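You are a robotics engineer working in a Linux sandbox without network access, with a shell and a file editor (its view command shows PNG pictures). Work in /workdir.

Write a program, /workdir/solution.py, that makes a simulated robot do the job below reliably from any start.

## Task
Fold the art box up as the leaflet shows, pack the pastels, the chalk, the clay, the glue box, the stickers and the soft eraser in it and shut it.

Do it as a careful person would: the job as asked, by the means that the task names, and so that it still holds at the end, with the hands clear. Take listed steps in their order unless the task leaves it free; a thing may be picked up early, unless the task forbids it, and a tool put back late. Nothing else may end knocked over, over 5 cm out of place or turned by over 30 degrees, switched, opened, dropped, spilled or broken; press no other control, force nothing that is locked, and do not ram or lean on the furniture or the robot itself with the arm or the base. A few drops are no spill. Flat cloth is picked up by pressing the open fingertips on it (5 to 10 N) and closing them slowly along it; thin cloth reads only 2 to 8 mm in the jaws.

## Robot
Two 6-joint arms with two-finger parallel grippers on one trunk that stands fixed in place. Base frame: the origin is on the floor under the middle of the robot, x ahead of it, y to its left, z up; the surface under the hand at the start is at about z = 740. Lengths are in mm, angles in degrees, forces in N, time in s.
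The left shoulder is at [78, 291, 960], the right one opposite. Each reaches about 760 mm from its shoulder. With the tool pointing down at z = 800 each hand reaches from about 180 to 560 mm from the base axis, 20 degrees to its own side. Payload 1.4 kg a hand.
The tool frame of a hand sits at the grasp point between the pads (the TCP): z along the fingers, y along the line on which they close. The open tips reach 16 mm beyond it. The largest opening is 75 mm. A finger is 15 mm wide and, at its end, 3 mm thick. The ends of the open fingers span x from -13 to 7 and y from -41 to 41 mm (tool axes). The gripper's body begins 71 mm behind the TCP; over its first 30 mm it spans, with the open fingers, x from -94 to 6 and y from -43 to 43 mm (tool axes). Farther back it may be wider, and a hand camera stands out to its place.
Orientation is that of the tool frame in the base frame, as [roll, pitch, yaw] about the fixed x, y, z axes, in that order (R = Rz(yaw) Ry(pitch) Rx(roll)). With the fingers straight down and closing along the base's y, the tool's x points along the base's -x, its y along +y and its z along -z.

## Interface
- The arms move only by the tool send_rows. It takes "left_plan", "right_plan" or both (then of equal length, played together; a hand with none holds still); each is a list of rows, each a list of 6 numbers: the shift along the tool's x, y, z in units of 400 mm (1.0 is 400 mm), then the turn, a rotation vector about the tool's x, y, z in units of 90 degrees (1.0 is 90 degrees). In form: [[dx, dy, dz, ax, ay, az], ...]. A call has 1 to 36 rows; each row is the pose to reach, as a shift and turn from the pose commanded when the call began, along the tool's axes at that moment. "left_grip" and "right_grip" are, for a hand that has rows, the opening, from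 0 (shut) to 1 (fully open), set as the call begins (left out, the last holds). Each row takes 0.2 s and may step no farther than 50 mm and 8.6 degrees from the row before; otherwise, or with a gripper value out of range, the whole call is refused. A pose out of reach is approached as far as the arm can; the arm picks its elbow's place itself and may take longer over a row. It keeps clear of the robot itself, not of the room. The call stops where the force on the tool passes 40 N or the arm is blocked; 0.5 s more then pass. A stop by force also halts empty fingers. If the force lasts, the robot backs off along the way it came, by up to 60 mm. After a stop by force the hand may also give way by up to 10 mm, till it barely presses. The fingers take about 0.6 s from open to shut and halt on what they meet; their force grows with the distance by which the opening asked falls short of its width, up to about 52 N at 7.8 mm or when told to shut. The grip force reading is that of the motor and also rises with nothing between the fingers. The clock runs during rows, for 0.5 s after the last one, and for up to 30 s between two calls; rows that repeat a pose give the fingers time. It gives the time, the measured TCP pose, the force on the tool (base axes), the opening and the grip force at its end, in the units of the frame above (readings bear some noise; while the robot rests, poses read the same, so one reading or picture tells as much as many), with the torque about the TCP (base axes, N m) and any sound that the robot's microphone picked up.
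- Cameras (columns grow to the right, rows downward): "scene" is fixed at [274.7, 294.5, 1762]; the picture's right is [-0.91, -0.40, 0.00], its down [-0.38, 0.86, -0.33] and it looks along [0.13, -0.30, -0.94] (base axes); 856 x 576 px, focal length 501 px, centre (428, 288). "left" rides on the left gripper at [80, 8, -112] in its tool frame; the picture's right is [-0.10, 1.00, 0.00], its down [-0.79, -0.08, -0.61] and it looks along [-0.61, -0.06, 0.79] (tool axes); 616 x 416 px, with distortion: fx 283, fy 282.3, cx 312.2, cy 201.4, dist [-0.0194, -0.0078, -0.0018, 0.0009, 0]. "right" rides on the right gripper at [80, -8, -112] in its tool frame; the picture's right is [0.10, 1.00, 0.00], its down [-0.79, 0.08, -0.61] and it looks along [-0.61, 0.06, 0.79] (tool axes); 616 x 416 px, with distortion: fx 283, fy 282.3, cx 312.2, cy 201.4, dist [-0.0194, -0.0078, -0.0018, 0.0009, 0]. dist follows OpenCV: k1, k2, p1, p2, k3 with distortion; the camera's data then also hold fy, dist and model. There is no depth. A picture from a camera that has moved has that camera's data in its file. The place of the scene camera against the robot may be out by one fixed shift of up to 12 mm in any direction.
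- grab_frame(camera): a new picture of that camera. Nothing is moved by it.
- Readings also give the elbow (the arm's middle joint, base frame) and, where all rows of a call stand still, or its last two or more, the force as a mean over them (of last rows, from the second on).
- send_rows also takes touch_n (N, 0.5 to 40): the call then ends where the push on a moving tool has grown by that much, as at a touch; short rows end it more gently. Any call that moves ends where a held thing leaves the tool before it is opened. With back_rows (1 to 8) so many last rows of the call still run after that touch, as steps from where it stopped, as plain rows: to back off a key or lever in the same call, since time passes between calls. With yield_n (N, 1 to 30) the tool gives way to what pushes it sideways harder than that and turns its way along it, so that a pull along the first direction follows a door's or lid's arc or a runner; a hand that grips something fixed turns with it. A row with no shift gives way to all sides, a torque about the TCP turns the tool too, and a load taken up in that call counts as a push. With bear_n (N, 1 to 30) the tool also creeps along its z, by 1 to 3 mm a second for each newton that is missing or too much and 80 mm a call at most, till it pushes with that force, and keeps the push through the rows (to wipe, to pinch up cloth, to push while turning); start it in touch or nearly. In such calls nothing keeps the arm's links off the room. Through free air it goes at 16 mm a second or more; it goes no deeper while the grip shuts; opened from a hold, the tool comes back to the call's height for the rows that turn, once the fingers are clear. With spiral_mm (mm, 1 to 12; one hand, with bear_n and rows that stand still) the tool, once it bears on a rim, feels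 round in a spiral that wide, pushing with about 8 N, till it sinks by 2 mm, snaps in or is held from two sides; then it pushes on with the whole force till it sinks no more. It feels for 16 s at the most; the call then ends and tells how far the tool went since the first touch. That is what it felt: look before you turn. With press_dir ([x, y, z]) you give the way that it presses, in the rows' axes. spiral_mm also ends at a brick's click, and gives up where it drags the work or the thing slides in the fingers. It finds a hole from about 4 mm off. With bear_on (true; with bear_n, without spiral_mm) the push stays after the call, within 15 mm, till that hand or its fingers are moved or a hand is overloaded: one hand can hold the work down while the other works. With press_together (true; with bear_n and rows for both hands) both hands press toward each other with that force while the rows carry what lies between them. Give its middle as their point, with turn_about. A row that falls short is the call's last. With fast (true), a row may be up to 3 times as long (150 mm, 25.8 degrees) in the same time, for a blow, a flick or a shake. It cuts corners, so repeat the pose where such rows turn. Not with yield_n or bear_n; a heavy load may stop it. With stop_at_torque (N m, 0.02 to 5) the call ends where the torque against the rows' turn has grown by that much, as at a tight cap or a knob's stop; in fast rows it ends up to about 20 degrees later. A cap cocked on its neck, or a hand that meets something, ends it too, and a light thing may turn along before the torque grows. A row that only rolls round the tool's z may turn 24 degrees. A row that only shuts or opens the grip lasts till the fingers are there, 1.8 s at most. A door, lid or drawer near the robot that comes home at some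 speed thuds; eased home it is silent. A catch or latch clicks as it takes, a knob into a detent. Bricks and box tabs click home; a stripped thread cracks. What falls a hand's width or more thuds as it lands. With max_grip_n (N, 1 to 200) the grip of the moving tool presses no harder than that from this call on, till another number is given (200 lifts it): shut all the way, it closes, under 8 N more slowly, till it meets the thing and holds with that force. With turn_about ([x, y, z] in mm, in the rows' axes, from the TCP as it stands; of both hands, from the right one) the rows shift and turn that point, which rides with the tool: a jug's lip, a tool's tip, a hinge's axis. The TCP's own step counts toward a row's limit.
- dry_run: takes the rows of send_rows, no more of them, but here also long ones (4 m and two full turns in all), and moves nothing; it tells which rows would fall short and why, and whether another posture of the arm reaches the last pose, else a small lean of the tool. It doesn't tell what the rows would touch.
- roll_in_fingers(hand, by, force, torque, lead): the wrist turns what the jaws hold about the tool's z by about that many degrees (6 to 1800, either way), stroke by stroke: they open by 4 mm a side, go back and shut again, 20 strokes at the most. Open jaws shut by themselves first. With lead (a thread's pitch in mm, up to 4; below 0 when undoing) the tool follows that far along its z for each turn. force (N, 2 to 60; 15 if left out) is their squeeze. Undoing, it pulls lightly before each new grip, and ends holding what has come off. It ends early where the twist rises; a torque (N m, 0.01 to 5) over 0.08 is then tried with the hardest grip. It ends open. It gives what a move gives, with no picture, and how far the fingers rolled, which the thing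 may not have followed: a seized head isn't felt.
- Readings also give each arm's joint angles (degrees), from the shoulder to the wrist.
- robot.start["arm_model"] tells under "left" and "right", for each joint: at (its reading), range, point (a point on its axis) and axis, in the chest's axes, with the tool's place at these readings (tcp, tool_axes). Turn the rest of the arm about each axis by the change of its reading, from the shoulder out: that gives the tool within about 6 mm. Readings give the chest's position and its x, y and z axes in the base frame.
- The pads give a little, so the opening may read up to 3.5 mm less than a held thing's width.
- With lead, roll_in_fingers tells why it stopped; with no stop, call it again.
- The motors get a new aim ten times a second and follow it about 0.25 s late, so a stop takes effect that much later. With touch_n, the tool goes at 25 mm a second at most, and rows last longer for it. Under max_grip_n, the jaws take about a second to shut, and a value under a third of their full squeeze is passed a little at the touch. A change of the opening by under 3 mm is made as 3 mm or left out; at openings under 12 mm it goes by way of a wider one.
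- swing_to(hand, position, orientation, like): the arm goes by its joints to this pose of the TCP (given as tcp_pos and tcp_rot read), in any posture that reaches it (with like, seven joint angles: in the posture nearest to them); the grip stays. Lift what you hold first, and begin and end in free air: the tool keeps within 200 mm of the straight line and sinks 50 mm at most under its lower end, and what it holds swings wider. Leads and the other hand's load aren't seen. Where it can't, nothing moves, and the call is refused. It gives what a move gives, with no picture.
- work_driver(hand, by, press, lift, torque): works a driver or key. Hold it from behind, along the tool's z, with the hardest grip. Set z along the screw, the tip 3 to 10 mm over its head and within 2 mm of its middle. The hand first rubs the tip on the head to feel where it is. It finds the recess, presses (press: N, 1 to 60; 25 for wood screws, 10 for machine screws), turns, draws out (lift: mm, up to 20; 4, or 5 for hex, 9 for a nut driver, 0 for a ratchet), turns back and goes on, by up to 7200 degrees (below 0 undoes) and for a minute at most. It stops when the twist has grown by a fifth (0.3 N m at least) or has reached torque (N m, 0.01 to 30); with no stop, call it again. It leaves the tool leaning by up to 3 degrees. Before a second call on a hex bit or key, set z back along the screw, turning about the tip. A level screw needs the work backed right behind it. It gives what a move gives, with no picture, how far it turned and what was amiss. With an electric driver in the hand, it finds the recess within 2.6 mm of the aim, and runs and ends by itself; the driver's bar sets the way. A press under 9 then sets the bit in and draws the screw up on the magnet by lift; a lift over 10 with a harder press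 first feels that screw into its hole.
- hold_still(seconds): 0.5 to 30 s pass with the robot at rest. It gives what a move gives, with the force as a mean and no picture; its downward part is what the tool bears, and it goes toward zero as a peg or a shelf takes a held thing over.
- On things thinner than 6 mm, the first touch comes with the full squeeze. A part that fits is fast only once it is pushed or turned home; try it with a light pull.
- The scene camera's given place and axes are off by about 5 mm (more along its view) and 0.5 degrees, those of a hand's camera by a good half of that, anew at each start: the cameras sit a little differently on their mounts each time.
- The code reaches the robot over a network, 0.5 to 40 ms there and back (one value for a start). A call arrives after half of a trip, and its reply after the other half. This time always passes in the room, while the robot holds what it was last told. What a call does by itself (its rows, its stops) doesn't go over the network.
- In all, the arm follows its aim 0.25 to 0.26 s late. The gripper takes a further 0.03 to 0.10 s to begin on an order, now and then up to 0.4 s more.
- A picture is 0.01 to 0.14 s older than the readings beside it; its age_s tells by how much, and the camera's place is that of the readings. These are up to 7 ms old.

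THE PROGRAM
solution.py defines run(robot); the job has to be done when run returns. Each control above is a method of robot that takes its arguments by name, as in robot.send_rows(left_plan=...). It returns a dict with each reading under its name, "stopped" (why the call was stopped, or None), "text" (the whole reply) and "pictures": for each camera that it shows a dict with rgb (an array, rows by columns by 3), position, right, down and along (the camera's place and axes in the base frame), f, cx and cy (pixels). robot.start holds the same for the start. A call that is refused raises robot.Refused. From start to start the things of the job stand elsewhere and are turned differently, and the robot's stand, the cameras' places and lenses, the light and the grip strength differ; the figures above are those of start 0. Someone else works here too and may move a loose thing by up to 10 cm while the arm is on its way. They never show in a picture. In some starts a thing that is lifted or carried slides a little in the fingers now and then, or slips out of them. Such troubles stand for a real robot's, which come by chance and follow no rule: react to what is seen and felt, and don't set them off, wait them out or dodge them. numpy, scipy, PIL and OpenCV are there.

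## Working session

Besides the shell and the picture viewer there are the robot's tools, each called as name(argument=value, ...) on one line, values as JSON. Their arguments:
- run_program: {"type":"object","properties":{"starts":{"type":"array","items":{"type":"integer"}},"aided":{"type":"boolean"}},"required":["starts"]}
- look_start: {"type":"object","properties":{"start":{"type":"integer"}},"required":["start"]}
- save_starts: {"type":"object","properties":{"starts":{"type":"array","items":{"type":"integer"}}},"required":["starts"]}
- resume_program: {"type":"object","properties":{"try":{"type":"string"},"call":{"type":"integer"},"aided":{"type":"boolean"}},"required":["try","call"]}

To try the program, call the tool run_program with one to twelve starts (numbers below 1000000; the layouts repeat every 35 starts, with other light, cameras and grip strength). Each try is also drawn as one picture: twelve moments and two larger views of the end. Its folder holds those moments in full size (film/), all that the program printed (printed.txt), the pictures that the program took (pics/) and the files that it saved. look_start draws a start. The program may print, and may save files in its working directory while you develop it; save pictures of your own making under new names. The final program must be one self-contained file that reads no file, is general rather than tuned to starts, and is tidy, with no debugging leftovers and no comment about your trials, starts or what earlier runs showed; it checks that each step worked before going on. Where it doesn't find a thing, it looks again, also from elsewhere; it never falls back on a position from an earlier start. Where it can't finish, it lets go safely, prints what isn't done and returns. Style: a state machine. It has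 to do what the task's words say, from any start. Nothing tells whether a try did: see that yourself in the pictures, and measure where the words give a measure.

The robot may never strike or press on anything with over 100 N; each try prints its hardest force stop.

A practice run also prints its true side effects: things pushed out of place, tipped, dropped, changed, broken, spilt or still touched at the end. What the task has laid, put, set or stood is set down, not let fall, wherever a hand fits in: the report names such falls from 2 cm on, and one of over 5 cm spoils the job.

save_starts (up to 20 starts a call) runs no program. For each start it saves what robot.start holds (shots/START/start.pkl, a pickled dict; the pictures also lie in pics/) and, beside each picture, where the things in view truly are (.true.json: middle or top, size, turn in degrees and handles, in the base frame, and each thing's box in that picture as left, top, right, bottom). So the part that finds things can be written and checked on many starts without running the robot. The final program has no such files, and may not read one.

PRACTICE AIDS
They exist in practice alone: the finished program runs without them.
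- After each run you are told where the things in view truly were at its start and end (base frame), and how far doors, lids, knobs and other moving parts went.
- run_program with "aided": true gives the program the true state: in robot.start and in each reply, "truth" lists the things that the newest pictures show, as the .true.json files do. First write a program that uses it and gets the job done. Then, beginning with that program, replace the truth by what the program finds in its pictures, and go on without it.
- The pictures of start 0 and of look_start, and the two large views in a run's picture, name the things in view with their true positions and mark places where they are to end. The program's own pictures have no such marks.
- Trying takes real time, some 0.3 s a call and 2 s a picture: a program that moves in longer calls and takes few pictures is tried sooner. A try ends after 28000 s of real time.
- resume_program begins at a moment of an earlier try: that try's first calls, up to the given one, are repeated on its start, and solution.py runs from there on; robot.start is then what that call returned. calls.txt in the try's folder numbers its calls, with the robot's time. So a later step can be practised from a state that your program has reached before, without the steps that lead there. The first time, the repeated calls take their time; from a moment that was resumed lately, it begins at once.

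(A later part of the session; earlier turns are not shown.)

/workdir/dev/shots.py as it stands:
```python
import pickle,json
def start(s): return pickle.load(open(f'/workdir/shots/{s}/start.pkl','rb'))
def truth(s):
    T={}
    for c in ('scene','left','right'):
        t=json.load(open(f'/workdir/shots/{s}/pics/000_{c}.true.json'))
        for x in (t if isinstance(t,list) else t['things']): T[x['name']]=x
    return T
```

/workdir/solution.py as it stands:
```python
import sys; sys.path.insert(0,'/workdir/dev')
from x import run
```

```bash
cd /workdir; cat src/j_work.py
```

```text
# ---------------------------------------------------------------- working on the box

class Worker(Lookout):
    """Plans and does the single moves on the box."""
    hold = None  # the right hand's pose in the box's frame while it holds the front wall
    pressing = False  # whether the left hand holds the floor down

    def follow(self, arm, path, opening=None, **options):
        """Moves through steps that are given in the box's frame."""
        self.go({arm: steps(path, self.box.floor)}, {} if opening is None else {arm: opening}, **options)

    def approach(self, arm, path, opening):
        self.travel(arm, self.box.floor @ steps(path)[0].pose, opening)

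    def lift_off(self, arm, height=60):
        self.go({arm: [up(arm.pose, 5), up(arm.pose, height)]})

    def hold_down(self, arm, path, opening):
        self.approach(arm, path, opening)
        self.follow(arm, path[1], wait=1)
        self.follow(arm, path[2:], stride=5, wait=1)

    def hook(self, arm, path):
        self.approach(arm, path, HOOK_OPENING)
        self.follow(arm, path[1], wait=1)
        self.follow(arm, path[2:4], stride=5, wait=1)
        self.follow(arm, path[4:6], stride=5, wait=1)
        self.follow(arm, path[6:], stride=8, turn=5)

    def hold_floor(self):
        if not self.pressing:
            self.hold_down(self.left, FLOOR_PRESS, 60)
            self.pressing = True

    def hold_front(self):
        if self.hold is None:
            self.approach(self.right, up(FRONT_HOLD, 55), 28)
            self.follow(self.right, FRONT_HOLD, wait=1)
            self.grip(self.right, 0, max_grip_n=200)
            self.rep('front', self.right)
            if not 5 < self.right.opening < 14:
                raise Trouble('the front wall is not in the jaws')
            self.hold = FRONT_HOLD
        if self.pressing:
            self.lift_off(self.left, 70)
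            self.pressing = False

    def release_front(self):
        if self.hold is not None:
            self.grip(self.right, 30)
            self.lift_off(self.right, 55)
            self.hold = None

    def room_for(self, box):
        """The least room round a box."""
        rim = rim_of(box)[::4]
        return min([block.room(rim, 0).min() for block in (Block(pose(TRUNK.mean(0)), TRUNK[1] - TRUNK[0]), *self.blocks.values())])

    def places(self):
        """Where the box could be put, each place with its worth: the nearer, the better."""
        here = self.box.floor
        grid = itertools.product(range(345, 496, 25), range(-155, 96, 25), range(-38, 46, 8)) if self.hold is not None else ()
        places = [T for T in itertools.starmap(on_table, grid) if self.table.depth(T[:3, 3]) > 70]
        return [(0, here)] + [(-3 - gap(here, T) @ [0.02, 0.1], T) for T in places]

    def best_way(self, arm, ways, places=None):
        """The best of some ways to do a step: (worth, place for the box, way), or None."""
        partner, options, best = self.other(arm), [], None
        costs, spots = map(np.array, zip(*places or self.places()))

        @functools.cache
        def free(k):
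            return k == 0 or min(self.room_for(self.box.but(blend(self.box.floor, spots[k], part))) for part in (1, 0.7, 0.35)) > 12

        for way in ways:
            if self.hold is not None and way.partner is None:
                way = way._replace(partner=[box.floor @ self.hold for box in way.states])
            slack = arm.solve(spots[:, None] @ poses_of(way.path))[1].min(1)
            if way.partner:
                slack = np.minimum(slack, partner.solve(spots[:, None] @ np.array(way.partner))[1].min(1))
            options += [(way.worth + costs[k], min(slack[k], 12), k, way) for k in np.flatnonzero(slack > 2)]
        options = (option for option in sorted(options, key=lambda option: -option[0] - option[1]) if free(option[2]))
        for worth, margin, k, way in itertools.islice(options, 1500):
            least = max(2, best[0] - worth) if best else 2
            if best and margin <= least:
                break
            postures = arm.solve(spots[k] @ poses_of(way.path))[0]
            others = partner.solve(spots[k] @ np.array(way.partner))[0] if way.partner else [None] * len(postures)
            for box, q, opening, other in list(zip(way.states, postures, way.openings, others))[::-1]:
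                box = box.but(spots[k] @ box.floor)
                margin = min(margin, self.room(arm, q, opening, box, other, PANELS))
                if other is not None and margin > least:
                    margin = min(margin, self.room(partner, other, 20, touching=PANELS, skip=[*PANELS, 'partner']))
                if self.hold is not None and margin > least:
                    margin = min(margin, self.room_for(box))
                if margin <= least:
                    break
            else:
                best = worth + margin, spots[k], way
        return best

    def choose(self, arm, ways):
        """Chooses one of some ways to do a step and a place for the box, and takes the box there."""
        best = self.best_way(arm, ways)
        if best is None:
            raise Trouble(f'the {arm.name} hand cannot reach its work')
        worth, place, way = best
        self.log('plan', round(worth), *[(place[:2, 3].round(), round(yaw_of(place)))] * int(gap(place, self.box.floor).max() > 0.1))
        if gap(place, self.box.floor).max() > 0.1:
            self.present(place)
        return way

    def present(self, place):
        """Slides the box to a place by its front wall, its back raised off the table."""
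        lift = 12 if self.box.angles['back'] < 15 else 3
        self.travel(self.left, pose([330, 380, 960], FRONT_GRIP))
        self.go({self.right: [floor @ self.hold for floor in (tilted(self.box.floor, lift), tilted(place, lift), place)]},
                turn=5, wait=1)
        self.box = self.box.but(place)
        self.look(back=(-5, 60))

    def fold(self, arm, panel, ways):
        """Grips a panel, takes the box through the states of one of the ways, and lets go."""
        way = self.choose(arm, ways)
        grip = inv(way.states[1][panel]) @ way.path[1].pose
        states = [box.but(self.box.floor @ box.floor) for box in way.states[1:-1]]
        if gap(states[0].floor, self.box.floor)[1] > 5:
            self.go({self.right: states[0].floor @ self.hold}, turn=4, wait=1)
            self.box = self.box.but(states[0].floor)
            self.look(IN_HAND, back=(-20, 10))

        def both(states):
            paths = {arm: [box[panel] @ grip for box in states]}
            return paths if self.hold is None else {**paths, self.right: [box.floor @ self.hold for box in states]}

        entry = self.box[panel] @ grip
        self.travel(arm, entry @ pose([0, 0, -FOLD_ENTRY]), FOLD_OPENING)
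        self.go({arm: entry}, wait=1)
        self.go(both(states[:1]), {arm: 0}, wait=3, max_grip_n=200)
        self.rep('grip', arm)
        self.go(both(states[1:13]), wait=1)
        self.rep('bent', arm)
        self.go(both(states[13:]), wait=1)
        self.box = states[-1]
        self.grip(arm, 12, 2)
        self.grip(arm, 25, 1)
        self.go({arm: arm.goal @ pose([0, 0, -FOLD_ENTRY])})

    def sweep(self, arm, way):
        self.approach(arm, way.path, way.openings[0])
        self.follow(arm, way.path[1], wait=1)
        for opening, stage in itertools.groupby(zip(way.openings[2:], way.path[2:]), key=lambda pair: pair[0]):
            self.follow(arm, [step for _, step in stage], opening, stride=10, wait=0 if opening else 2, max_grip_n=200)
            self.rep(f'swept {opening}', arm)


# ---------------------------------------------------------------- moving things

GRIP_FORCE, OVER_WALLS = 12, 62
Load = namedtuple('Load', 'name pose size')  # what a hand carries, with its pose in the tool frame


class Mover(Worker):
    """Picks things up and sets them down."""

    def plan_move(self, name, targets, block=None):
        """The best arm, grasp and target (worth, pose) for moving a thing; None if there is none."""
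        block, best = block or self.blocks[name], (-np.inf, None)
        choices, (worths, goals) = grasps(block.size), map(np.array, zip(*targets))
        for arm in (self.left, self.right):
            def margins(poses, openings, height):
                return np.min([self.margin(arm, up(poses, h), openings, touching=['floor'], skip=[name, 'partner'])
                               for h in (0, height / 2, height)] + [np.full(len(poses), 8)], 0)

            picks = margins(block.pose @ np.array([g.pose for g in choices]), [min(g.width + 26, 75) for g in choices], 40)
            for grasp, margin in sorted(zip(choices, picks), key=lambda pair: -pair[0].worth - pair[1]):
                if margin > 2 and grasp.worth + margin + worths.max() + 8 > best[0]:
                    puts = margins(goals @ grasp.held, grasp.width + 8, OVER_WALLS)
                    scores = np.where(puts > 0, grasp.worth + margin + worths + puts, -np.inf)
                    best = max(best, (scores.max(), (arm, grasp, goals[scores.argmax()])), key=lambda pair: pair[0])
        return best[1]

    def plan_rake(self, name, targets):
        """The best way (arm, where the thing ends, path, opening) to draw a thing to where it can be picked up."""
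        block, options = self.blocks[name], []
        others = [other for key, other in self.blocks.items() if key != name] + [self.box]
        outline = app(block.pose, np.array(list(itertools.product(np.linspace(-0.5, 0.5, 5), (-0.5, 0, 0.5), [0]))) * block.size)
        crowding = min(other.room(outline, 0).min() for other in others)
        for arm, (shift, path, opening) in itertools.product((self.left, self.right), rakes(block.size)):
            shift, path = block.pose[:3, :3] @ shift, block.pose @ path
            swept = np.vstack([outline + part * shift for part in np.linspace(0.15, 1, 7)])
            room = min([other.room(swept, 0).min() for other in others] + [self.table.depth(swept).min() - 10])
            if room > min(8, crowding):
                margin = self.margin(arm, path, opening, touching=['floor'], skip=[name, 'partner']).min()
                end = Block(pose(shift) @ block.pose, block.size)
                gain = np.linalg.norm(block.pose[:2, 3] - arm.kin.base[:2]) - np.linalg.norm(end.pose[:2, 3] - arm.kin.base[:2])
                if margin > 2:
                    options.append((min(margin, 10) + min(room, 30) / 3 + gain / 20, gain, (arm, end, path, opening)))
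        options.sort(key=lambda option: -option[0])
        plans = itertools.chain((plan for _, _, plan in options if self.plan_move(name, targets, plan[1])),
                                (plan for _, gain, plan in options if gain > 25))
        return next(plans, None)

    def hover(self, arm, T, opening):
        """Goes to where the hand's camera sees what lies at a grasp, and takes pictures."""
        poses = np.array([T @ pose([0, 0, -back]) for back in range(120, 39, -20)])
        self.travel(arm, poses[np.argmax(np.minimum(self.margin(arm, poses, opening), 8))], opening)
        return [self.see(arm.camera), self.see(self.scene)]

    def settle(self, arm, T):
        """Goes to a pose close by and takes out what the arm's friction leaves it short by."""
        self.go({arm: T}, stride=10, wait=1)
        miss = (T[:3, 3] - arm.pose[:3, 3]) * [1, 1, 0]
        if np.linalg.norm(miss) > 1.5:
            self.go({arm: pose(miss) @ T}, wait=1)

    def still_there(self, arm, name, T):
        """Looks at a thing from over a pose, and tells whether it lies as it was thought to."""
        before = self.blocks[name]
        self.rest(self.other(arm))
        self.find_again(name, self.hover(arm, T, 75))
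        block = self.blocks[name] = self.blocks[name].aligned(before)
        self.log('  pick', name, arm.side, gap(block.pose, before.pose))
        return block.size == before.size and (gap(block.pose, before.pose) < [8, 8]).all()

    def rake(self, name, arm, end, path, opening):
        before = self.blocks[name]
        if self.still_there(arm, name, path[1]):
            path = pose(self.blocks[name].pose[:3, 3] - before.pose[:3, 3]) @ path
            self.travel(arm, path[0], opening)
            self.settle(arm, path[1])
            self.rep('behind ' + name, arm)
            self.go({arm: list(path[2:])}, stride=10)
            self.blocks[name] = end

    def grasp(self, name, arm, grasp):
        """Tries to pick a thing up, and tells whether it is in the hand."""
        if not self.still_there(arm, name, self.blocks[name].pose @ grasp.pose):
            return False
        T = self.blocks[name].pose @ grasp.pose
        self.travel(arm, up(T, 32), min(grasp.width + 26, 75))
        self.settle(arm, T)
        self.rep('at ' + name, arm)
        if arm.pose[2, 3] < T[2, 3] + 7:
            self.grip(arm, 0, 6, max_grip_n=GRIP_FORCE)
        if abs(arm.opening - grasp.width + 1.5) < 5:
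            arm.load = Load(name, inv(grasp.held), self.blocks.pop(name).size)
        else:
            self.grip(arm, min(grasp.width + 26, 75))
        self.go({arm: [up(T, 15), up(T, 40)]}, stride=10)
        self.rep('lifted', arm)
        return arm.load is not None

    def pick(self, name, targets):
        """Picks a thing up, after drawing it nearer if need be. Gives the arm, the grasp and the target, or None."""
        for _ in range(7):
            plan = self.plan_move(name, targets)
            if plan is None:
                plan = self.plan_rake(name, targets)
                if plan is None:
                    return None
                self.log('rake', name, self.blocks[name].pose[:2, 3].round(), plan[1].pose[:2, 3].round())
                self.rake(name, *plan)
            elif self.grasp(name, *plan[:2]):
                return plan
        raise Trouble(f'the {name} does not come into the hand')

    def move_thing(self, name, targets):
        """Takes a thing to one of the targets and looks where it lies; False if there is no way to."""
        plan = self.pick(name, targets)
        if plan is None:
            return False
        arm, grasp, target = plan
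        T, size = target @ grasp.held, arm.load.size
        self.travel(arm, up(T, OVER_WALLS))
        self.settle(arm, up(T, 12))
        self.go({arm: Step(pose((T[:3, 3] - arm.pose[:3, 3]) * [0.5, 0.5, 0]) @ T, (0, 0, -2))}, stride=4, wait=1)
        self.rep('put', arm)
        self.grip(arm, grasp.width + 8)
        arm.load, self.blocks[name] = None, Block(target, size)
        self.go({arm: [up(T, 20), up(T, OVER_WALLS)]}, stride=12)
        self.find_again(name, self.hover(arm, T, 75), target[2, 3] - size[2] / 2 - TABLE)
        self.log('  put', name, gap(self.blocks[name].aligned(Block(target, size)).pose, target))
        return True

    def free_spots(self, name, boxes):
        """The best places (worth, pose) on the table for a thing, clear of the other things and of the box in these states."""
        block = self.blocks[name]
        radius = np.hypot(*block.size[:2]) / 2
        spots = np.array(list(itertools.product(range(250, 541, 20), range(-500, 521, 20), [TABLE + block.size[2] / 2])))
        room = np.min([other.room(spots, radius + 25 * (key == 'table')) for key, other in self.blocks.items() if key != name]
                      + [box.room(spots, radius + 10) for box in boxes] + [self.table.depth(spots) - radius + 20], 0)
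        worth = np.minimum(room, 40) / 4 - np.linalg.norm(spots - block.pose[:3, 3], axis=1) / 60
        return [(worth[k], pose(spots[k], Rz(yaw))) for k in np.argsort(-worth)[:40] if room[k] > 20 for yaw in range(0, 360, 90)]

    def park(self, name, boxes):
        spots = self.free_spots(name, boxes)
        if not spots or not self.move_thing(name, spots):
            raise Trouble(f'the {name} cannot be moved to a better place')

    def let_go(self, arm):
        """Frees a hand after trouble: what it carries is set down where it is, and it backs away."""
        load, arm.load = arm.load, None
        if load is not None:
            T = arm.pose @ load.pose
            self.blocks[load.name] = Block(pose([*T[:2, 3], TABLE + load.size[2] / 2], Rz(yaw_of(T))), load.size)
            if arm.opening > 20 and 'left the tool' not in str(self.reply['stopped']):
                with contextlib.suppress(Trouble):
                    self.go({arm: up(arm.pose, self.blocks[load.name].pose[2, 3] - T[2, 3])}, touch_n=6)
        with contextlib.suppress(Trouble):
            self.go({arm: arm.pose}, {arm: min(arm.opening + 20, 75)}, wait=3, max_grip_n=200)
            if arm.pose[2, 3] < TABLE + 130:
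                ways = np.array([up(arm.pose @ pose([0, 0, -back]), 60 - back) for back in (60, 40, 20, 0)])
                self.go({arm: ways[np.argmax(np.minimum(self.margin(arm, ways, arm.opening, touching=()), 10))]}, stride=12)
        return load
```

```bash
cd /workdir; cat src/k_job.py; cat dev/harness2.py dev/mk2.py dev/x.py dev/usex.sh dev/l.sh
```

```text
# ---------------------------------------------------------------- the job

Plan = namedtuple('Plan', 'carrier press grip place along')

# what each thing is to lie on, and where that is in the box (x, y, yaw)
PACKING = {'pastels': (-35, 30, 0), 'chalk': 'pastels', 'clay': (-35, -35, 0), 'glue box': (49, 0, 90),
           'stickers': 'glue box', 'soft eraser': 'clay'}


class Job(Mover):
    """The job as a state machine: each state is a method that gives the name of the next."""
    first = "survey"

    def work_places(self, along):
        """The places for making the tray, with the front wall hooked there: (worth, place, things in the way, along)."""
        table, choices = self.table, tray_ways(along)
        places = np.array([on_table(*p) for p in itertools.product(range(370, 491, 15), range(-236, 101, 16), range(-50, 1, 5))])
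        slack = self.left.solve(places @ FLOOR_PRESS[0].pose)[1] + 2
        for ways in choices:
            places, slack = places[slack > 2], slack[slack > 2]
            slack = np.minimum(slack, np.max([self.right.solve(places[:, None] @ poses_of(way.path))[1].min(1) for way in ways], 0))
        hand = self.right.kin.hand(HOOK_OPENING)
        swept = np.vstack([np.c_[app(T, hand[:, :3]), hand[:, 3]] for ways in choices[:4] for T in poses_of(ways[0].path)])
        low, rim = swept[swept[:, 2] - swept[:, 3] < 30], rim_of(placed(self.box))[::3]
        for place, worth in zip(places[slack > 2], np.minimum(slack[slack > 2], 7)):
            dragged = np.vstack([app(blend(self.box.floor, place, part), rim) for part in (0.25, 0.5, 0.75, 1)])
            room = min(table.room(dragged[-len(rim):], -10).min(),
                       table.depth(app(place, [(-10, -87, 0), (-10, 87, 0), (along - 20, -215, 0)])).min())
            overhang = max(-table.depth(app(place, [(-101, -87, 0), (-101, 87, 0)])).min(), 0)
            rooms = {name: min(self.blocks[name].room(dragged, 0).min(), self.blocks[name].room(app(place, low[:, :3]), low[:, 3]).min() + 8)
                     for name in THINGS}
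            crowded = [name for name in rooms if rooms[name] < 14]
            if room > 12:
                room = min([room, 30] + [rooms[name] for name in rooms if name not in crowded])
                worth += room / 6 - overhang / 10 - along / 30 - gap(place, self.box.floor) @ [0.005, 0.02] - 6 * len(crowded)
                yield worth, place, crowded, along

    def plan_work(self):
        """Chooses which hand takes the blank up and where the tray is to be made, and clears that place."""
        hooks = [(self.best_way(self.other(arm), far_press_ways(arm.kin.sign)), arm) for arm in (self.left, self.right)]
        hooks = sorted([(*found, arm) for found, arm in hooks if found], key=lambda hook: -hook[0])
        places = sorted((option for along in FRONT_HOOKS for option in self.work_places(along)), key=lambda option: -option[0])
        for (worth, place, crowded, along), (_, _, way, arm) in itertools.product(places[:120], hooks):
            grip = pinch(24, 80 * arm.kin.sign - app(way.path[-1].pose, TIP)[1], 28 * arm.kin.sign, arm.kin.sign)
            cleared = copy.copy(self)
            cleared.blocks = {name: block for name, block in self.blocks.items() if name not in crowded}
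            if (cleared.margin(arm, carry_path(grip, self.box.floor, place), 20, skip=[*PANELS, 'partner']).min() > 3
                    and all(cleared.best_way(self.right, ways, [(0, place)]) for ways in tray_ways(along)[::-1])):
                self.plan = Plan(arm, way.path, grip, place, along)
                self.log('work', round(worth, 1), place[:2, 3], round(yaw_of(place)), crowded, along, arm.side, [round(h[0]) for h in hooks])
                for name in crowded:
                    swept = [blend(self.box.floor, place, part) for part in np.linspace(0, 1, 5)] + [place @ pose([0, -70, 0])]
                    self.park(name, [self.box.but(floor) for floor in swept])
                for arm in (self.left, self.right):
                    self.rest(arm)
                return 'hook_side'
        raise Trouble(f'there is no room to fold the box {len(hooks)} {len(places)}')

    def hook_side(self):
        arm, holder = self.plan.carrier, self.other(self.plan.carrier)
        self.look()
        self.hold_down(holder, self.plan.press, 0)
        self.hook(arm, side_hook_path(-app(self.plan.grip, TIP)[1], arm.kin.sign))
        self.go({arm: arm.pose @ pose([0, 18 * arm.kin.sign, 0])}, {arm: 0}, stride=5, wait=4, max_grip_n=200)
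        self.rep('side', arm)
        if arm.opening < 1:
            raise Trouble('the near side is not in the jaws')
        grip = inv(self.box.floor) @ arm.pose
        self.follow(arm, [turned_up(grip, turn) for turn in (7, 14, 21, 27)], wait=1)
        self.follow(arm, [turned_up(grip, turn) for turn in (21, 14, 9)])
        self.lift_off(holder, 30)
        self.box = self.box.but(self.box.floor @ about_far(30), far=22, near=25)
        self.rest(holder)
        self.box = self.box.but(self.box.floor @ about_far(-30))
        return 'carry_blank'

    def carry_blank(self):
        arm, path = self.plan.carrier, carry_path(self.plan.grip, self.box.floor, self.plan.place @ pose([-9, 0, 0]))
        self.go({arm: path[0]})
        self.go({arm: path[1:6]}, turn=5, wait=1)
        self.go({arm: path[6:9]}, wait=1)
        self.go({arm: path[9:-1]}, wait=1)
        self.grip(arm, 30, 4)
        self.box = self.box.but(self.plan.place, near=60, far=18)
        self.go({arm: path[-1]})
        self.approach(self.left, FLOOR_PRESS, 60)
        self.inspect(self.right, 2.5 * ON_TABLE, near=(30, 90), far=(0, 40))
        return 'raise_sides'

    def raise_sides(self):
        self.hold_floor()
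        side = next((side for side in ('far', 'near') if self.box.angles[side] < 80), None)
        if side is None:
            return 'front_ears'
        way, back = side_push_paths(self.box, side)
        self.approach(self.right, way, 40)
        self.follow(self.right, way[1], wait=1)
        self.follow(self.right, way[2:], stride=8, wait=2)
        self.follow(self.right, back, stride=8)
        self.box = self.box.but(**{side: 89, side + '_front_ear': -38, side + '_back_ear': -38})
        self.inspect(self.right, **{side: (20, 110), side + '_front_ear': (-60, 10)})
        return 'raise_sides'

    def front_ears(self):
        self.hold_floor()
        ear = next((ear for ear in ('far_front_ear', 'near_front_ear') if self.box.angles[ear] < 72), None)
        if ear is None:
            return 'raise_front'
        self.fold(self.right, ear, ear_ways(self.box, ear))
        self.inspect(self.right, **{ear: (-40, 120)})
        return 'front_ears'

    def raise_front(self):
        self.hold_floor()
        path = front_hook_path(self.plan.along)
        self.hook(self.right, path)
        self.follow(self.right, [pose(shift) @ path[-1].pose for shift in ([0, -25, 0], [0, -50, 40])], stride=10)
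        self.box = self.box.but(front=44)
        self.inspect(self.right, front=(0, 80))
        return 'roll_front' if self.box.angles['front'] > 25 else 'raise_front'

    def roll_front(self):
        self.hold_floor()
        right, paths = self.right, roll_paths(self.box)
        self.approach(right, paths[0][0], 60)
        self.follow(right, paths[0][0][1])
        self.follow(right, paths[0][0][2:], stride=10)
        for path, opening in paths[1:]:
            self.follow(right, path, opening, stride=8)
        return 'lock_front'

    def lock_front(self):
        """Squeezes the inner wall upright, so that its tabs find their slots, and presses them home."""
        right, self.heard = self.right, ''
        self.follow(right, [clamp_step(29, -13, 3, -78), clamp_step(29, -5, 3, -81)], 0, turn=2, wait=2, max_grip_n=200)
        self.follow(right, clamp_step(29), 0, turn=3, wait=4, max_grip_n=6)
        self.follow(right, clamp_step(36, 0, 14), stride=6, wait=1)
        self.rep('slid', right)
        y = app(inv(self.box.floor) @ right.pose, TIP)[1] + 1
        self.follow(right, [clamp_step(30, y=y - 1), clamp_step(-12, y=y)], 16, wait=1, max_grip_n=200)
        self.follow(right, clamp_step(-10, y=y), 0, wait=3)
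        self.follow(right, [clamp_step(-2, 0, force, y) for force in (4, 25)], stride=8, wait=2)
        self.rep('pressed', right)
        self.follow(right, [clamp_step(-2, y=y), clamp_step(-50, y=y)])
        self.box = self.box.but(front=90, top=85, inner=95, near=90, far=90, near_front_ear=90, far_front_ear=90)
        if 'click' not in self.heard:
            raise Trouble('the tabs have not clicked home')
        return 'back_ears'

    def back_ears(self):
        self.hold_front()
        ear = next((ear for ear in ('near_back_ear', 'far_back_ear') if self.box.angles[ear] < 75), None)
        if ear is None:
            return 'raise_lid'
        self.sweep(self.left, self.choose(self.left, sweep_ways(self.box, ear)))
        self.box = self.box.but(**{ear: 92})
        self.inspect(self.left, **{ear: (-40, 120)})
        return 'back_ears'

    def raise_lid(self):
        self.hold_front()
        box = placed(self.box).but(back=0)
        courses = [(-abs(flap) / 10, course(box.but(tilted(box.floor, 14), back=-3), dict(back=92, flap=flap), dict(back=30, flap=0), box.floor))
                   for flap in (0, -10, 10)]
        self.fold(self.left, 'flap', [fold_way('flap', grip, *c) for grip in FLAP_GRIPS for c in courses])
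        self.inspect(self.left, back=(0, 60))
        return 'fold_wings' if self.box.angles['back'] > 15 else 'raise_lid'

    def fold_wings(self):
        self.hold_front()
        wing = next((wing for wing in ('near_wing', 'far_wing') if self.box.angles[wing] < 81), None)
        if wing is None:
            return 'fold_flap'
        box, way = placed(self.box), 1 if wing == 'far_wing' else -1
        grips = [pinch(36, 48 * way, slant * way, camera) for slant in (45, 60, 80) for camera in (1, -1)]
        courses = [((end - 157) / 5 - abs(last - 40) / 10,
                    course(box, {'back': last, 'flap': -12 * (end > 150), wing: end}, {'back': 30, 'flap': 0, wing: let_go_at(end)}))
                   for last in (25, 47, 70) for end in (157, 110, 90) if end > 2 * box.angles[wing] or end > 150]
        self.fold(self.left, wing, [fold_way(wing, grip, *c) for grip in grips for c in courses])
        self.inspect(self.left, back=(5, 60), **{wing: (0, 110)})
        return 'fold_wings'

    def fold_flap(self):
        self.hold_front()
        courses = [((end - 150) / 3 + last / 10, course(placed(self.box), dict(back=last, flap=end), dict(back=30, flap=let_go_at(end))))
                   for end in (150, 140, 130, 120) for last in (10, 20, 35)]
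        self.fold(self.left, 'flap', [fold_way('flap', grip, *c) for grip in FLAP_GRIPS for c in courses])
        self.inspect(self.left, back=(5, 60), flap=(0, 110))
        return 'pack' if self.box.angles['flap'] > 55 else 'fold_flap'

    def slots(self, name):
        """The places (worth, pose) in the box for a thing."""
        slot, height = PACKING[name], self.blocks[name].size[2] / 2
        if slot in self.blocks:
            base = self.blocks[slot].pose @ pose([0, 0, self.blocks[slot].size[2] / 2])
        else:
            base = self.box.floor @ pose([*slot[:2], CARD / 2], Rz(slot[2]))
        return [(0, base @ pose([0, 0, height], Rz(yaw))) for yaw in range(0, 360, 90 if name == 'stickers' else 180)]

    def packed(self, name):
        corners = app(inv(self.box.floor), self.blocks[name].corners())
        return (np.abs(corners) < [96, 80, 49]).all()

    def pack(self):
        self.release_front()
        self.look()
        names = [name for name in PACKING if not self.packed(name)]
        if not names:
            return 'shut_lid'
        for name in names:
            if PACKING[name] not in names and self.move_thing(name, self.slots(name)):
                return 'pack'
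        self.park(names[0], [self.box])
        return 'pack'

    def shut_lid(self):
        left, right = self.left, self.right
        self.rest(left)
        self.hold_front()
        way = self.choose(left, closing_ways(self.box))
        self.approach(left, way.path, LID_OPENING)
        self.follow(left, way.path[1], wait=1)
        self.follow(left, way.path[2:HELD_STEPS], stride=12, wait=1)
        self.box = way.states[HELD_STEPS - 1].but(self.box.floor)
        self.look(back=(60, 92), lid=(0, 50))
        self.rep('raised', left)
        self.release_front()
        self.approach(right, up(BACKSTOP, 25) @ pose([0, 0, -20]), 0)
        self.look(back=(60, 92), lid=(0, 50))
        self.follow(right, [pose([0, -6, 0]) @ BACKSTOP, BACKSTOP], stride=10)
        self.go({left: steps(way.path[HELD_STEPS:10], self.box.floor), right: Step(BACKSTOP, (0, 1.5, 0)).moved(self.box.floor)}, stride=5, wait=1)
        self.box = way.states[9].but(self.box.floor)
        self.look(lid=(25, 75))
        self.rep('pushed', left)
        return 'tuck_flap'

    def tuck_flap(self):
        left, right = self.left, self.right
        self.follow(right, BACKSTOP @ pose([0, 0, -30]))
        self.look(lid=(25, 75), flap=(50, 110))
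        states, path = tuck_path(self.box)
        self.approach(right, path, TUCK_OPENING)
        self.follow(right, path[1:3], stride=8, wait=1)
        self.box = states[2].but(self.box.floor)
        self.look(lid=(50, 80), flap=(50, 110))
        stop = Step(left.goal, self.box.floor[:3, 1] * -2)
        self.go({right: steps(path[3:5], self.box.floor), left: stop}, stride=6, turn=5, wait=1)
        self.box = states[4].but(self.box.floor)
        self.look(lid=(50, 85), flap=(70, 125))
        self.follow(right, path[5:7], stride=5, turn=5, wait=1)
        self.box = states[6].but(self.box.floor)
        self.look(lid=(60, 90), flap=(70, 125))
        self.go({right: steps(path[7:], self.box.floor), left: left.goal}, stride=5, turn=5, wait=1)
        self.box = states[-1].but(self.box.floor)
        self.look(lid=(60, 92))
        self.follow(right, Step(path[-1].pose, (0, 0, -15)), stride=8, wait=2)
        self.look(lid=(60, 92))
        self.go({left: left.goal @ pose([0, 0, -50]), right: [up(right.pose, 3), up(right.pose, 70)]}, stride=8, wait=3)
        self.look(lid=(30, 92))
        return None

    def recover(self):
        """Frees the hands after trouble and looks how things stand."""
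        self.hold, self.pressing = None, False
        for arm in (self.left, self.right):
            load = self.let_go(arm)
            if load is not None:
                self.find_again(load.name, [self.see(arm.camera), self.see(self.scene)])
"""development only: truth-based look, checkpoints, snapshots"""
from lib import *
import re,glob,os,json,traceback
CAL25={'left':[0.24,0.26,0.29,-0.64,1.06,-2.56],'right':[0.29,-0.18,0.8,-1.46,0.75,2.89]}
LOG=[None]
def log(*a):
    if LOG[0] is None: LOG[0]=open('log.txt','w')
    print(*a,file=LOG[0],flush=True)
NAME={'art box':'floor','art box left side':'near','art box right side':'far','art box left front ear':'near_front_ear','art box right front ear':'far_front_ear',
'art box left back ear':'near_back_ear','art box right back ear':'far_back_ear','art box front wall':'front','art box wall top':'top','art box inner wall':'inner','art box back wall':'back',
'art box lid':'lid','art box lid flap':'flap','art box left lid wing':'near_wing','art box right lid wing':'far_wing'}
SHORT={n:''.join(w[0] for w in n.split('_')) if '_' in n else n for n in PANELS}
class Count:
    def __init__(s,r,n): s.r=r; s.n=n; s.last=n; s.start=r.start; s.Refused=r.Refused
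    def __getattr__(s,k):
        f=getattr(s.r,k)
        def g(**a):
            o=f(**a); s.n+=1
            if k!='grab_frame': s.last=s.n
            return o
        return g
def floor_from(T,prev):
    b=T.get('art box')
    if not b: return prev
    B=on_table(*b['centre'][:2],b['yaw']); P=[((0,0),b['centre'][:2])]
    if b['tilt']>2: return None
    for n,t in T.items():
        k=NAME.get(n)
        if k in('near','far','front','back'): P.append((PANELS[k].hinge,t['pivot'][:2]))
        if k=='lid' and 'art box back wall' in T: P.append(((0,86.6+53.1*cos(T['art box back wall']['now'])),t['pivot'][:2]))
        if k=='flap' and 'art box back wall' in T and 'art box lid' in T:
            a=T['art box back wall']['now']; P.append(((0,86.6+53.1*cos(a)+163.1*cos(a+T['art box lid']['now'])),t['pivot'][:2]))
    if len(P)<3: return B
    a=np.array([complex(*p[0]) for p in P]); c=np.array([complex(*p[1]) for p in P]); z=np.sum((c-c.mean())*np.conj(a-a.mean())); z/=abs(z); o=c.mean()-z*a.mean()
    return on_table(o.real,o.imag,np.degrees(np.angle(z)))
def mirror_truth(T,m):
    if m==1 or not T: return T or []
    out=[]
    for t in T:
        t=dict(t); t['name']=t['name'].replace('left','@').replace('right','left').replace('@','right')
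        for k in ('centre','pivot'):
            if k in t: t[k]=[t[k][0],-t[k][1],t[k][2]]
        if 'yaw' in t: t['yaw']=wrap(180-t['yaw'])
        out.append(t)
    return out
class Dev:
    log=staticmethod(log); mock=False
    def note(s,r):
        super().note(r); s.t=r['time_s']
        extra=[l for l in r.get('text','').split('\n') if l and not re.match(r'(left|right)_[a-z_ ]+: |chest|time_s|head pan|(left|right) joints allow',l)]
        if extra: log('   >>',extra)
        return r
    def go(s,paths,openings=(),**k):
        for a,p in paths.items():
            m=s.margin(a,[x.pose for x in steps(p)],dict(openings).get(a,a.opening),skip=PANELS).min()
            if m<3: log('  CLOSE',a.side,round(m),app(inv(s.box.floor)@steps(p)[-1].pose,TIP))
        return super().go(paths,openings,**k)
    def play(s,commands,*a,**k):
        super().play(commands,*a,**k)
        for arm in commands:
            g=gap(arm.command,arm.reported)
            if not s.mock and g[0]>15 and not s.touching(arm): log('  OFF',arm.side,g,'call',s.robot.n,arm.q,arm.plain.inverse(arm.command)[0])
    def touching(s,arm): return gap(arm.goal,arm.pose)[0]<12
    def route(s,a,*k):
        r=super().route(a,*k)
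        if r[1]<0: log('  route',a.side,round(r[1]))
        return r
    def snap(s,tag,views=None,note=''):
        if s.mock: return
        views=views or [s.see(c) for c in (s.scene,s.left.camera,s.right.camera)]
        seen={t['name']:t for v in views for t in v.raw['truth']}; ims=[]
        for v in views:
            im=np.ascontiguousarray(v.raw['pic']['rgb'][:,:,::-1]); px=visible_edges(s.box,v).pixels if note else np.zeros((0,2))
            if not v.camera.arm:
                p=app(s.box.floor,[0,50,30]); u=v.project(p); k=v.focal[0]/np.linalg.norm(p-v.pose[:3,3])*1.0
                im=cv2.warpAffine(im,np.array([[1/k,0,308-u[0]/k],[0,1/k,208-u[1]/k]]),(616,416),flags=cv2.INTER_CUBIC); px=(px-u)/k+[308,208]
            for p in px: cv2.circle(im,tuple((p*16).astype(int)),14,(0,0,255),-1,cv2.LINE_AA,4)
            ims.append(im)
        im=np.hstack(ims); cv2.putText(im,f'{s.n} {tag}',(5,25),0,.8,(0,0,255),2); cv2.imwrite(f'snap_{s.n:02d}.png',im)
        ang={NAME[n]:t['now'] for n,t in seen.items() if 'now' in t and n in NAME}; b=seen.get('art box'); Bt=floor_from(seen,None)
        if note: pickle.dump(dict(raw=[v.raw for v in views],before=s.before,box=s.box,cal={c.name:(c.mount,c.wood,c.arm and c.arm.kin.errors) for c in (s.scene,s.left.camera,s.right.camera)}),open(f'snap_{s.n:02d}.pkl','wb'))
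        e='' if Bt is None else untwist(inv(s.shift@Bt)@s.box.floor)[[0,1,5]]
        log('SNAP',s.n,tag,note,s.box.floor[:2,3].round(),round(yaw_of(s.box.floor)),'err',e,'tilt',b and b['tilt'],' '.join(f"{SHORT[n]}={v:.0f}"+(f"/{ang[n]:.0f}" if n in ang and abs(ang[n]-v)>2.5 else '' if n in ang else '?') for n,v in s.box.angles.items() if n in tag.split() or abs(ang.get(n,v)-v)>2.5)); s.n+=1
    def look(s,*a,**k):
        if s.mock: return 1
        s.before=(s.box,a,k); r=super().look(*a,**k); s.snap(' '.join(k) or 'look',s.views,f'{r:.2f}'); return r
    def inspect(s,arm,*a,**k):
        if s.mock: return s.travel(arm,s.vantage(arm,k,[]),75)
        return super().inspect(arm,*a,**k)
    def hover(s,arm,T,o):
        if s.mock: s.see=lambda c:None
        return super().hover(arm,T,o)
    def find_again(s,name,views,*a):
        if s.mock: return
        super().find_again(name,views,*a); t={t['name']:t for v in views for t in v.raw['truth']}.get(name); b=s.blocks[name]
        pickle.dump(dict(raw=[v.raw for v in views],poses=[v.pose for v in views],wood=[v.camera.wood for v in views],name=name,a=a),open(f'thing_{s.robot.n:03d}.pkl','wb'))
        if t: log('  found',name,b.pose[:3,3],'err',b.pose[:3,3]-app(s.shift,t['centre']),round(wrap(yaw_of(b.pose)-t['yaw'],90 if name=='stickers' else 180)),b.size,'tilt',t.get('tilt'))
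    def rep(s,tag,a,off=TIP):
        T=a.pose; B=s.box.floor; log(f'  {tag}: {a.side[0]} tip',app(inv(B)@T,off),'err',B[:3,:3].T@(app(T,off)-app(a.goal,off)),np.degrees(B[:3,:3].T@logr(T[:3,:3]@a.goal[:3,:3].T)),'F',B[:3,:3].T@a.force,'w',a.opening)
    def see(s,cam):
        balls=[a.kin.balls(a.q,a.opening) for a in (s.left,s.right)]; balls=[np.concatenate(p) for p in zip(*balls)]
        g=s.robot.grab_frame(camera=cam.name); p=g['pictures'][cam.name]; p=p if s.mirror==1 else reflected(p); v=View(cam,p,balls)
        v.raw=dict(cam=cam.arm.side if cam.arm else 'scene',pic=p,balls=balls,q=v.q,truth=mirror_truth(g.get('truth'),s.mirror),mirror=s.mirror,arms={a.side:(a.q,a.reported,a.command,a.opening) for a in (s.left,s.right)}); return v
    def record(s,views): pickle.dump([v.raw for v in views],open('views.pkl','wb'))
    def survey(s):
        r=super().survey()
        if r!='survey':
            import shots; n=int(os.getcwd().split('start')[-1]); T={t['name']:t for t in mirror_truth(list(shots.truth(n%35).values()),s.mirror)}; b=T['art box']; s.shift=s.box.floor@inv(floor_from(T,None))
            log('blank',s.box.floor[:2,3],round(yaw_of(s.box.floor),1),'err',s.box.floor[:2,3]-b['centre'][:2],round(wrap(yaw_of(s.box.floor)-b['yaw']),1),'offsets',s.left.kin.errors,s.right.kin.errors)
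            log('things',[(k[:4],(*(s.blocks[k].pose[:2,3]-T[k]['centre'][:2]).round().astype(int).tolist(),round(wrap(yaw_of(s.blocks[k].pose)-T[k]['yaw'],90 if k=='stickers' else 180)),s.blocks[k].size[2]) if k in s.blocks and k in T else k in s.blocks) for k in THINGS])
            log('table',s.table.pose[:2,3],round(yaw_of(s.table.pose),1),s.table.walls)
        return r
class DevJob(Dev,Job): pass
def launch(robot,stop=None,cls=DevJob):
    t=robot.start.get('time_s',0); ck=None; mock=type(robot).__name__=='Mock'
    if t>0:
        best=min(glob.glob('/workdir/runs/*/k2_*.pkl'),key=lambda f:(round(abs(float(f.split('_')[-1][:-4])-t),1),-os.path.getmtime(f)))
        ck=pickle.load(open(best,'rb')); log('resume',best,t)
    if ck is None:
        j=cls(Count(robot,0)); j.T={}; state=j.first
    else:
        j=cls.__new__(cls); j.__dict__.update(ck['d']); j.robot=Count(robot,ck['n']); state=ck['state']
    j.n=0; j.mock=mock; robot_job[0]=j
    try:
        same=troubles=0
        while state and state!=stop:
            t0=time.process_time(); was=state
            try: state=getattr(j,state)()
            except Trouble as e:
                log('TROUBLE',state,e); troubles+=1
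                if troubles>2 or state!='pack' or mock: raise
                j.recover()
            same=(same+1)*(was==state)
            if same>(12 if state=='pack' else 5): raise Trouble('loop')
            if not mock: pickle.dump(dict(d={k:v for k,v in j.__dict__.items() if k not in('robot','views','see')},n=j.robot.last,state=state),open(f'k2_{state}_{j.t:.2f}.pkl','wb'))
            log(f'== {state} at call {j.robot.last}, {j.t:.0f} s, cpu {time.process_time()-t0:.1f}')
    except Exception:
        log(''.join(traceback.format_exc().splitlines(True)[3:]))
        if mock: raise
robot_job=[None]
"""mk2.py stop [from] [run]: offline reach check from a checkpoint, then write the dev stub"""
import sys,os,glob,pickle,traceback
from harness2 import *
import shots
class Mock:
    Refused=Exception
    def __init__(s): s.start={}; s.t=0; s.w={}
    def swing_to(s,**k): return dict(stopped=None,text='',time_s=s.t)
    def send_rows(s,**k):
        r=dict(stopped=None,text='heard: click')
        for n in ('left','right'):
            if n+'_grip' in k: s.w[n]=max(k[n+'_grip']*75,2 if k.get('max_grip_n')!=GRIP_FORCE else 0)
        s.t+=.2*len(k.get('left_plan') or k['right_plan'])+.5; r['time_s']=s.t; return r
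class MockJob(DevJob):
    def note(s,r):
        if 'left_tcp_pos' in r: return super().note(r)
        for a in (s.left,s.right): a.q=a.kin.inverse(a.goal)[0]; a.reported=a.plain.forward(a.q); a.opening=s.robot.r.w.get(a.name,a.opening)
        s.t=r['time_s']; s.heard+='click'; return r
    def plan_move(s,*a):
        r=super().plan_move(*a); s.width=r and r[1].width; return r
    def grip(s,arm,o,*a,**k):
        super().grip(arm,o,*a,**k)
        if k.get('max_grip_n')==GRIP_FORCE: arm.opening=s.robot.r.w[arm.name]=s.width
        elif o==0 and k: arm.opening=s.robot.r.w[arm.name]=9
def brief(f='log.txt'): return ''.join(l for l in open(f) if not l.startswith('  ') or any(k in l for k in ('CLOSE','route')))
if __name__=='__main__':
    stop=sys.argv[1] if len(sys.argv)>1 and sys.argv[1]!='-' else None
    open('/workdir/solution.py','w').write(f"import sys; sys.path.insert(0,'/workdir/dev')\nfrom harness2 import *\ndef run(robot): launch(robot,{stop!r})\n")
    if len(sys.argv)>2:
        m=Mock(); os.makedirs('/tmp/mock',exist_ok=True); os.chdir('/tmp/mock')
        f=max(glob.glob(f'/workdir/runs/{sys.argv[3] if len(sys.argv)>3 else "*"}/k2_{sys.argv[2]}_*.pkl'),key=os.path.getmtime); ck=pickle.load(open(f,'rb')); os.utime(f)
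        print('resume',f.split('/')[3],'call',ck['n']); m.start['time_s']=m.t=ck['d']['t']
        try: launch(m,stop,MockJob); print(brief(),'mock ok')
        except Exception: print(open('log.txt').read()[-1500:])
from harness2 import *
class X(DevJob):
    def truth(s,*names):
        T={t['name']:t for c in ('scene','left','right') for t in mirror_truth(s.robot.grab_frame(camera=c)['truth'],s.mirror)}
        log('   true',' '.join(f"{SHORT[NAME[n]]}={t['now']:.1f}" for n,t in T.items() if 'now' in t and n in NAME and NAME[n] in names), T.get('art box',{}).get('centre'),T.get('art box',{}).get('yaw'),T.get('art box',{}).get('tilt'))
    def fold(self, arm, panel, ways):
        way = self.choose(arm, ways)
        grip = inv(way.states[1][panel]) @ way.path[1].pose
        states = [box.but(self.box.floor @ box.floor) for box in way.states[1:-1]]
        def both(states): return {arm: [box[panel] @ grip for box in states], self.right: [box.floor @ self.hold for box in states]}
        entry = self.box[panel] @ grip
        self.travel(arm, entry @ pose([0, 0, -FOLD_ENTRY]), FOLD_OPENING)
        self.go({arm: entry}, wait=1)
        self.go(both(states[:1]), {arm: 0}, wait=3, max_grip_n=200)
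        t=lambda: self.truth(panel,'back','flap','lid')
        self.go(both(states[1:13]), wait=1); t()
        for a in (156,161,166):
            self.go(both([states[12].but(**{panel:a})]), wait=1); self.rep(f'at {a}',arm); t()
        for a in (130,110,100,95): self.go(both([states[-1].but(**{panel:a})]), wait=1)
        t()
        self.grip(arm,12,3); t()
        for a in (90,85,80): self.go(both([states[-1].but(**{panel:a})]), wait=1,turn=3); t()
        self.box = states[-1]
        self.grip(arm, 25, 3); t()
        self.go({arm: arm.goal @ pose([0, 0, -FOLD_ENTRY])}); t()
        self.robot.hold_still(seconds=20); t()
        raise Trouble('done')
def run(robot): launch(robot,None,X)
printf "import sys; sys.path.insert(0,'/workdir/dev')\nfrom x import run\n" > /workdir/solution.py
cd /workdir/dev && python3 -c "import x"
d=$(ls -d /workdir/runs/${1:-}* | sort | tail -1); echo $d; cut -c1-${2:-230} $d/log.txt
```

```bash
cd /workdir/dev; python3 mk2.py -; cat ../solution.py; cat all.py; cat fake.py
```

```text
import sys; sys.path.insert(0,'/workdir/dev')
from harness2 import *
def run(robot): launch(robot,None)
"""all.py stop [starts]: mock runs from the fake surveys"""
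from mk2 import *
import harness2,multiprocessing,io
def one(n):
    harness2.LOG[0]=io.StringIO(); j=MockJob.__new__(MockJob); j.__dict__.update(pickle.load(open(f'/tmp/fake/{n}.pkl','rb'))); j.robot=Count(Mock(),0); state='plan_work'; t=time.process_time()
    try:
        k=0
        while state and state!=sys.argv[1] and k<45: k+=1; log(f'[{state}]'); state=getattr(j,state)()
    except Trouble as e: log('FAIL',e)
    except Exception: log(traceback.format_exc()[-700:])
    L=[l.strip() for l in harness2.LOG[0].getvalue().split('\n') if l and (not l.startswith('  ') or 'CLOSE' in l and int(l.split()[2])<0 or 'route' in l and int(l.split()[2])<-8)]
    return f'{n} ({time.process_time()-t:.0f}s) '+' '.join(l for l,m in zip(L,L[1:]+['[']) if not(l[0]=='[' and m[0]=='['))
with multiprocessing.Pool(2) as p:
    for r in p.imap(one,[int(a) for a in sys.argv[2:]] or range(35)): print(r,flush=True)
"""a survey checkpoint for every layout from its start pictures and the truth -> /tmp/fake/S.pkl"""
from mk2 import *
os.makedirs('/tmp/fake',exist_ok=True)
FE=Table.front_edge
for n in map(int,sys.argv[1:]):
    m=Mock(); m.start=shots.start(n); T=shots.truth(n); j=MockJob.__new__(MockJob); j.mock=True; Body.__init__(j,m)
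    if cos(T['art box']['yaw'])<0: j.reset(-1)
    T={t['name']:t for t in mirror_truth(list(T.values()),j.mirror)}; box=Box(floor_from(T,None))
    balls=[np.concatenate(p) for p in zip(*[a.kin.balls(a.q,a.opening) for a in (j.left,j.right)])]
    V=[View(c,m.start['pictures'][c.name] if j.mirror==1 else reflected(m.start['pictures'][c.name]),balls) for c in (j.scene,j.left.camera,j.right.camera)]
    for v in V:
        if v.camera.arm: v.pose=v.pose@swivel(box,v,8)[0]
        refine(box,[v],{},(20,14,9,6,4,2),np.repeat([8,3] if v.camera.arm else [8,.5],3),outline=True)
        f,c=support(box,[v]); v.good=not v.camera.arm or f>max(25,.6*c)
    for k in THINGS:
        if k in T: j.blocks[k]=Block(pose([*T[k]['centre'][:2],740+THINGS[k].size[2]/2],Rz(T[k]['yaw'])),THINGS[k].size)
    if n not in (4,7):
        def fe(votes,blank):
            near=(np.linalg.norm(GRID-blank.floor[:2,3],axis=-1)<520)&(votes!=0)
            sc={e:votes[near][GRID[near][:,0]>e].sum()-votes[near][GRID[near][:,0]<=e].sum() for e in (205,255,305,355)}
            return pose([max(sc,key=sc.get),0,740])
        Table.front_edge=staticmethod(fe)
    else: Table.front_edge=staticmethod(FE)
    j.box=box; j.table=Table([v for v in V if v.good],box,list(j.blocks.values())); j.blocks['table']=j.table
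    for a in (j.left,j.right): a.command=a.goal=pose([330,-300*a.kin.sign,960],FRONT_GRIP); a.q=a.kin.inverse(a.goal)[0]; a.reported=a.plain.forward(a.q); a.adrift=False
    print(n,[k for k in THINGS if k not in T],box.floor[:2,3].round(),round(yaw_of(box.floor)),j.table.pose[:2,3].round(),round(yaw_of(j.table.pose)),[(w[:2].round(1).tolist(),round(e)) for w,e in j.table.walls])
    pickle.dump({k:v for k,v in j.__dict__.items() if k!='robot'},open(f'/tmp/fake/{n}.pkl','wb'))
```

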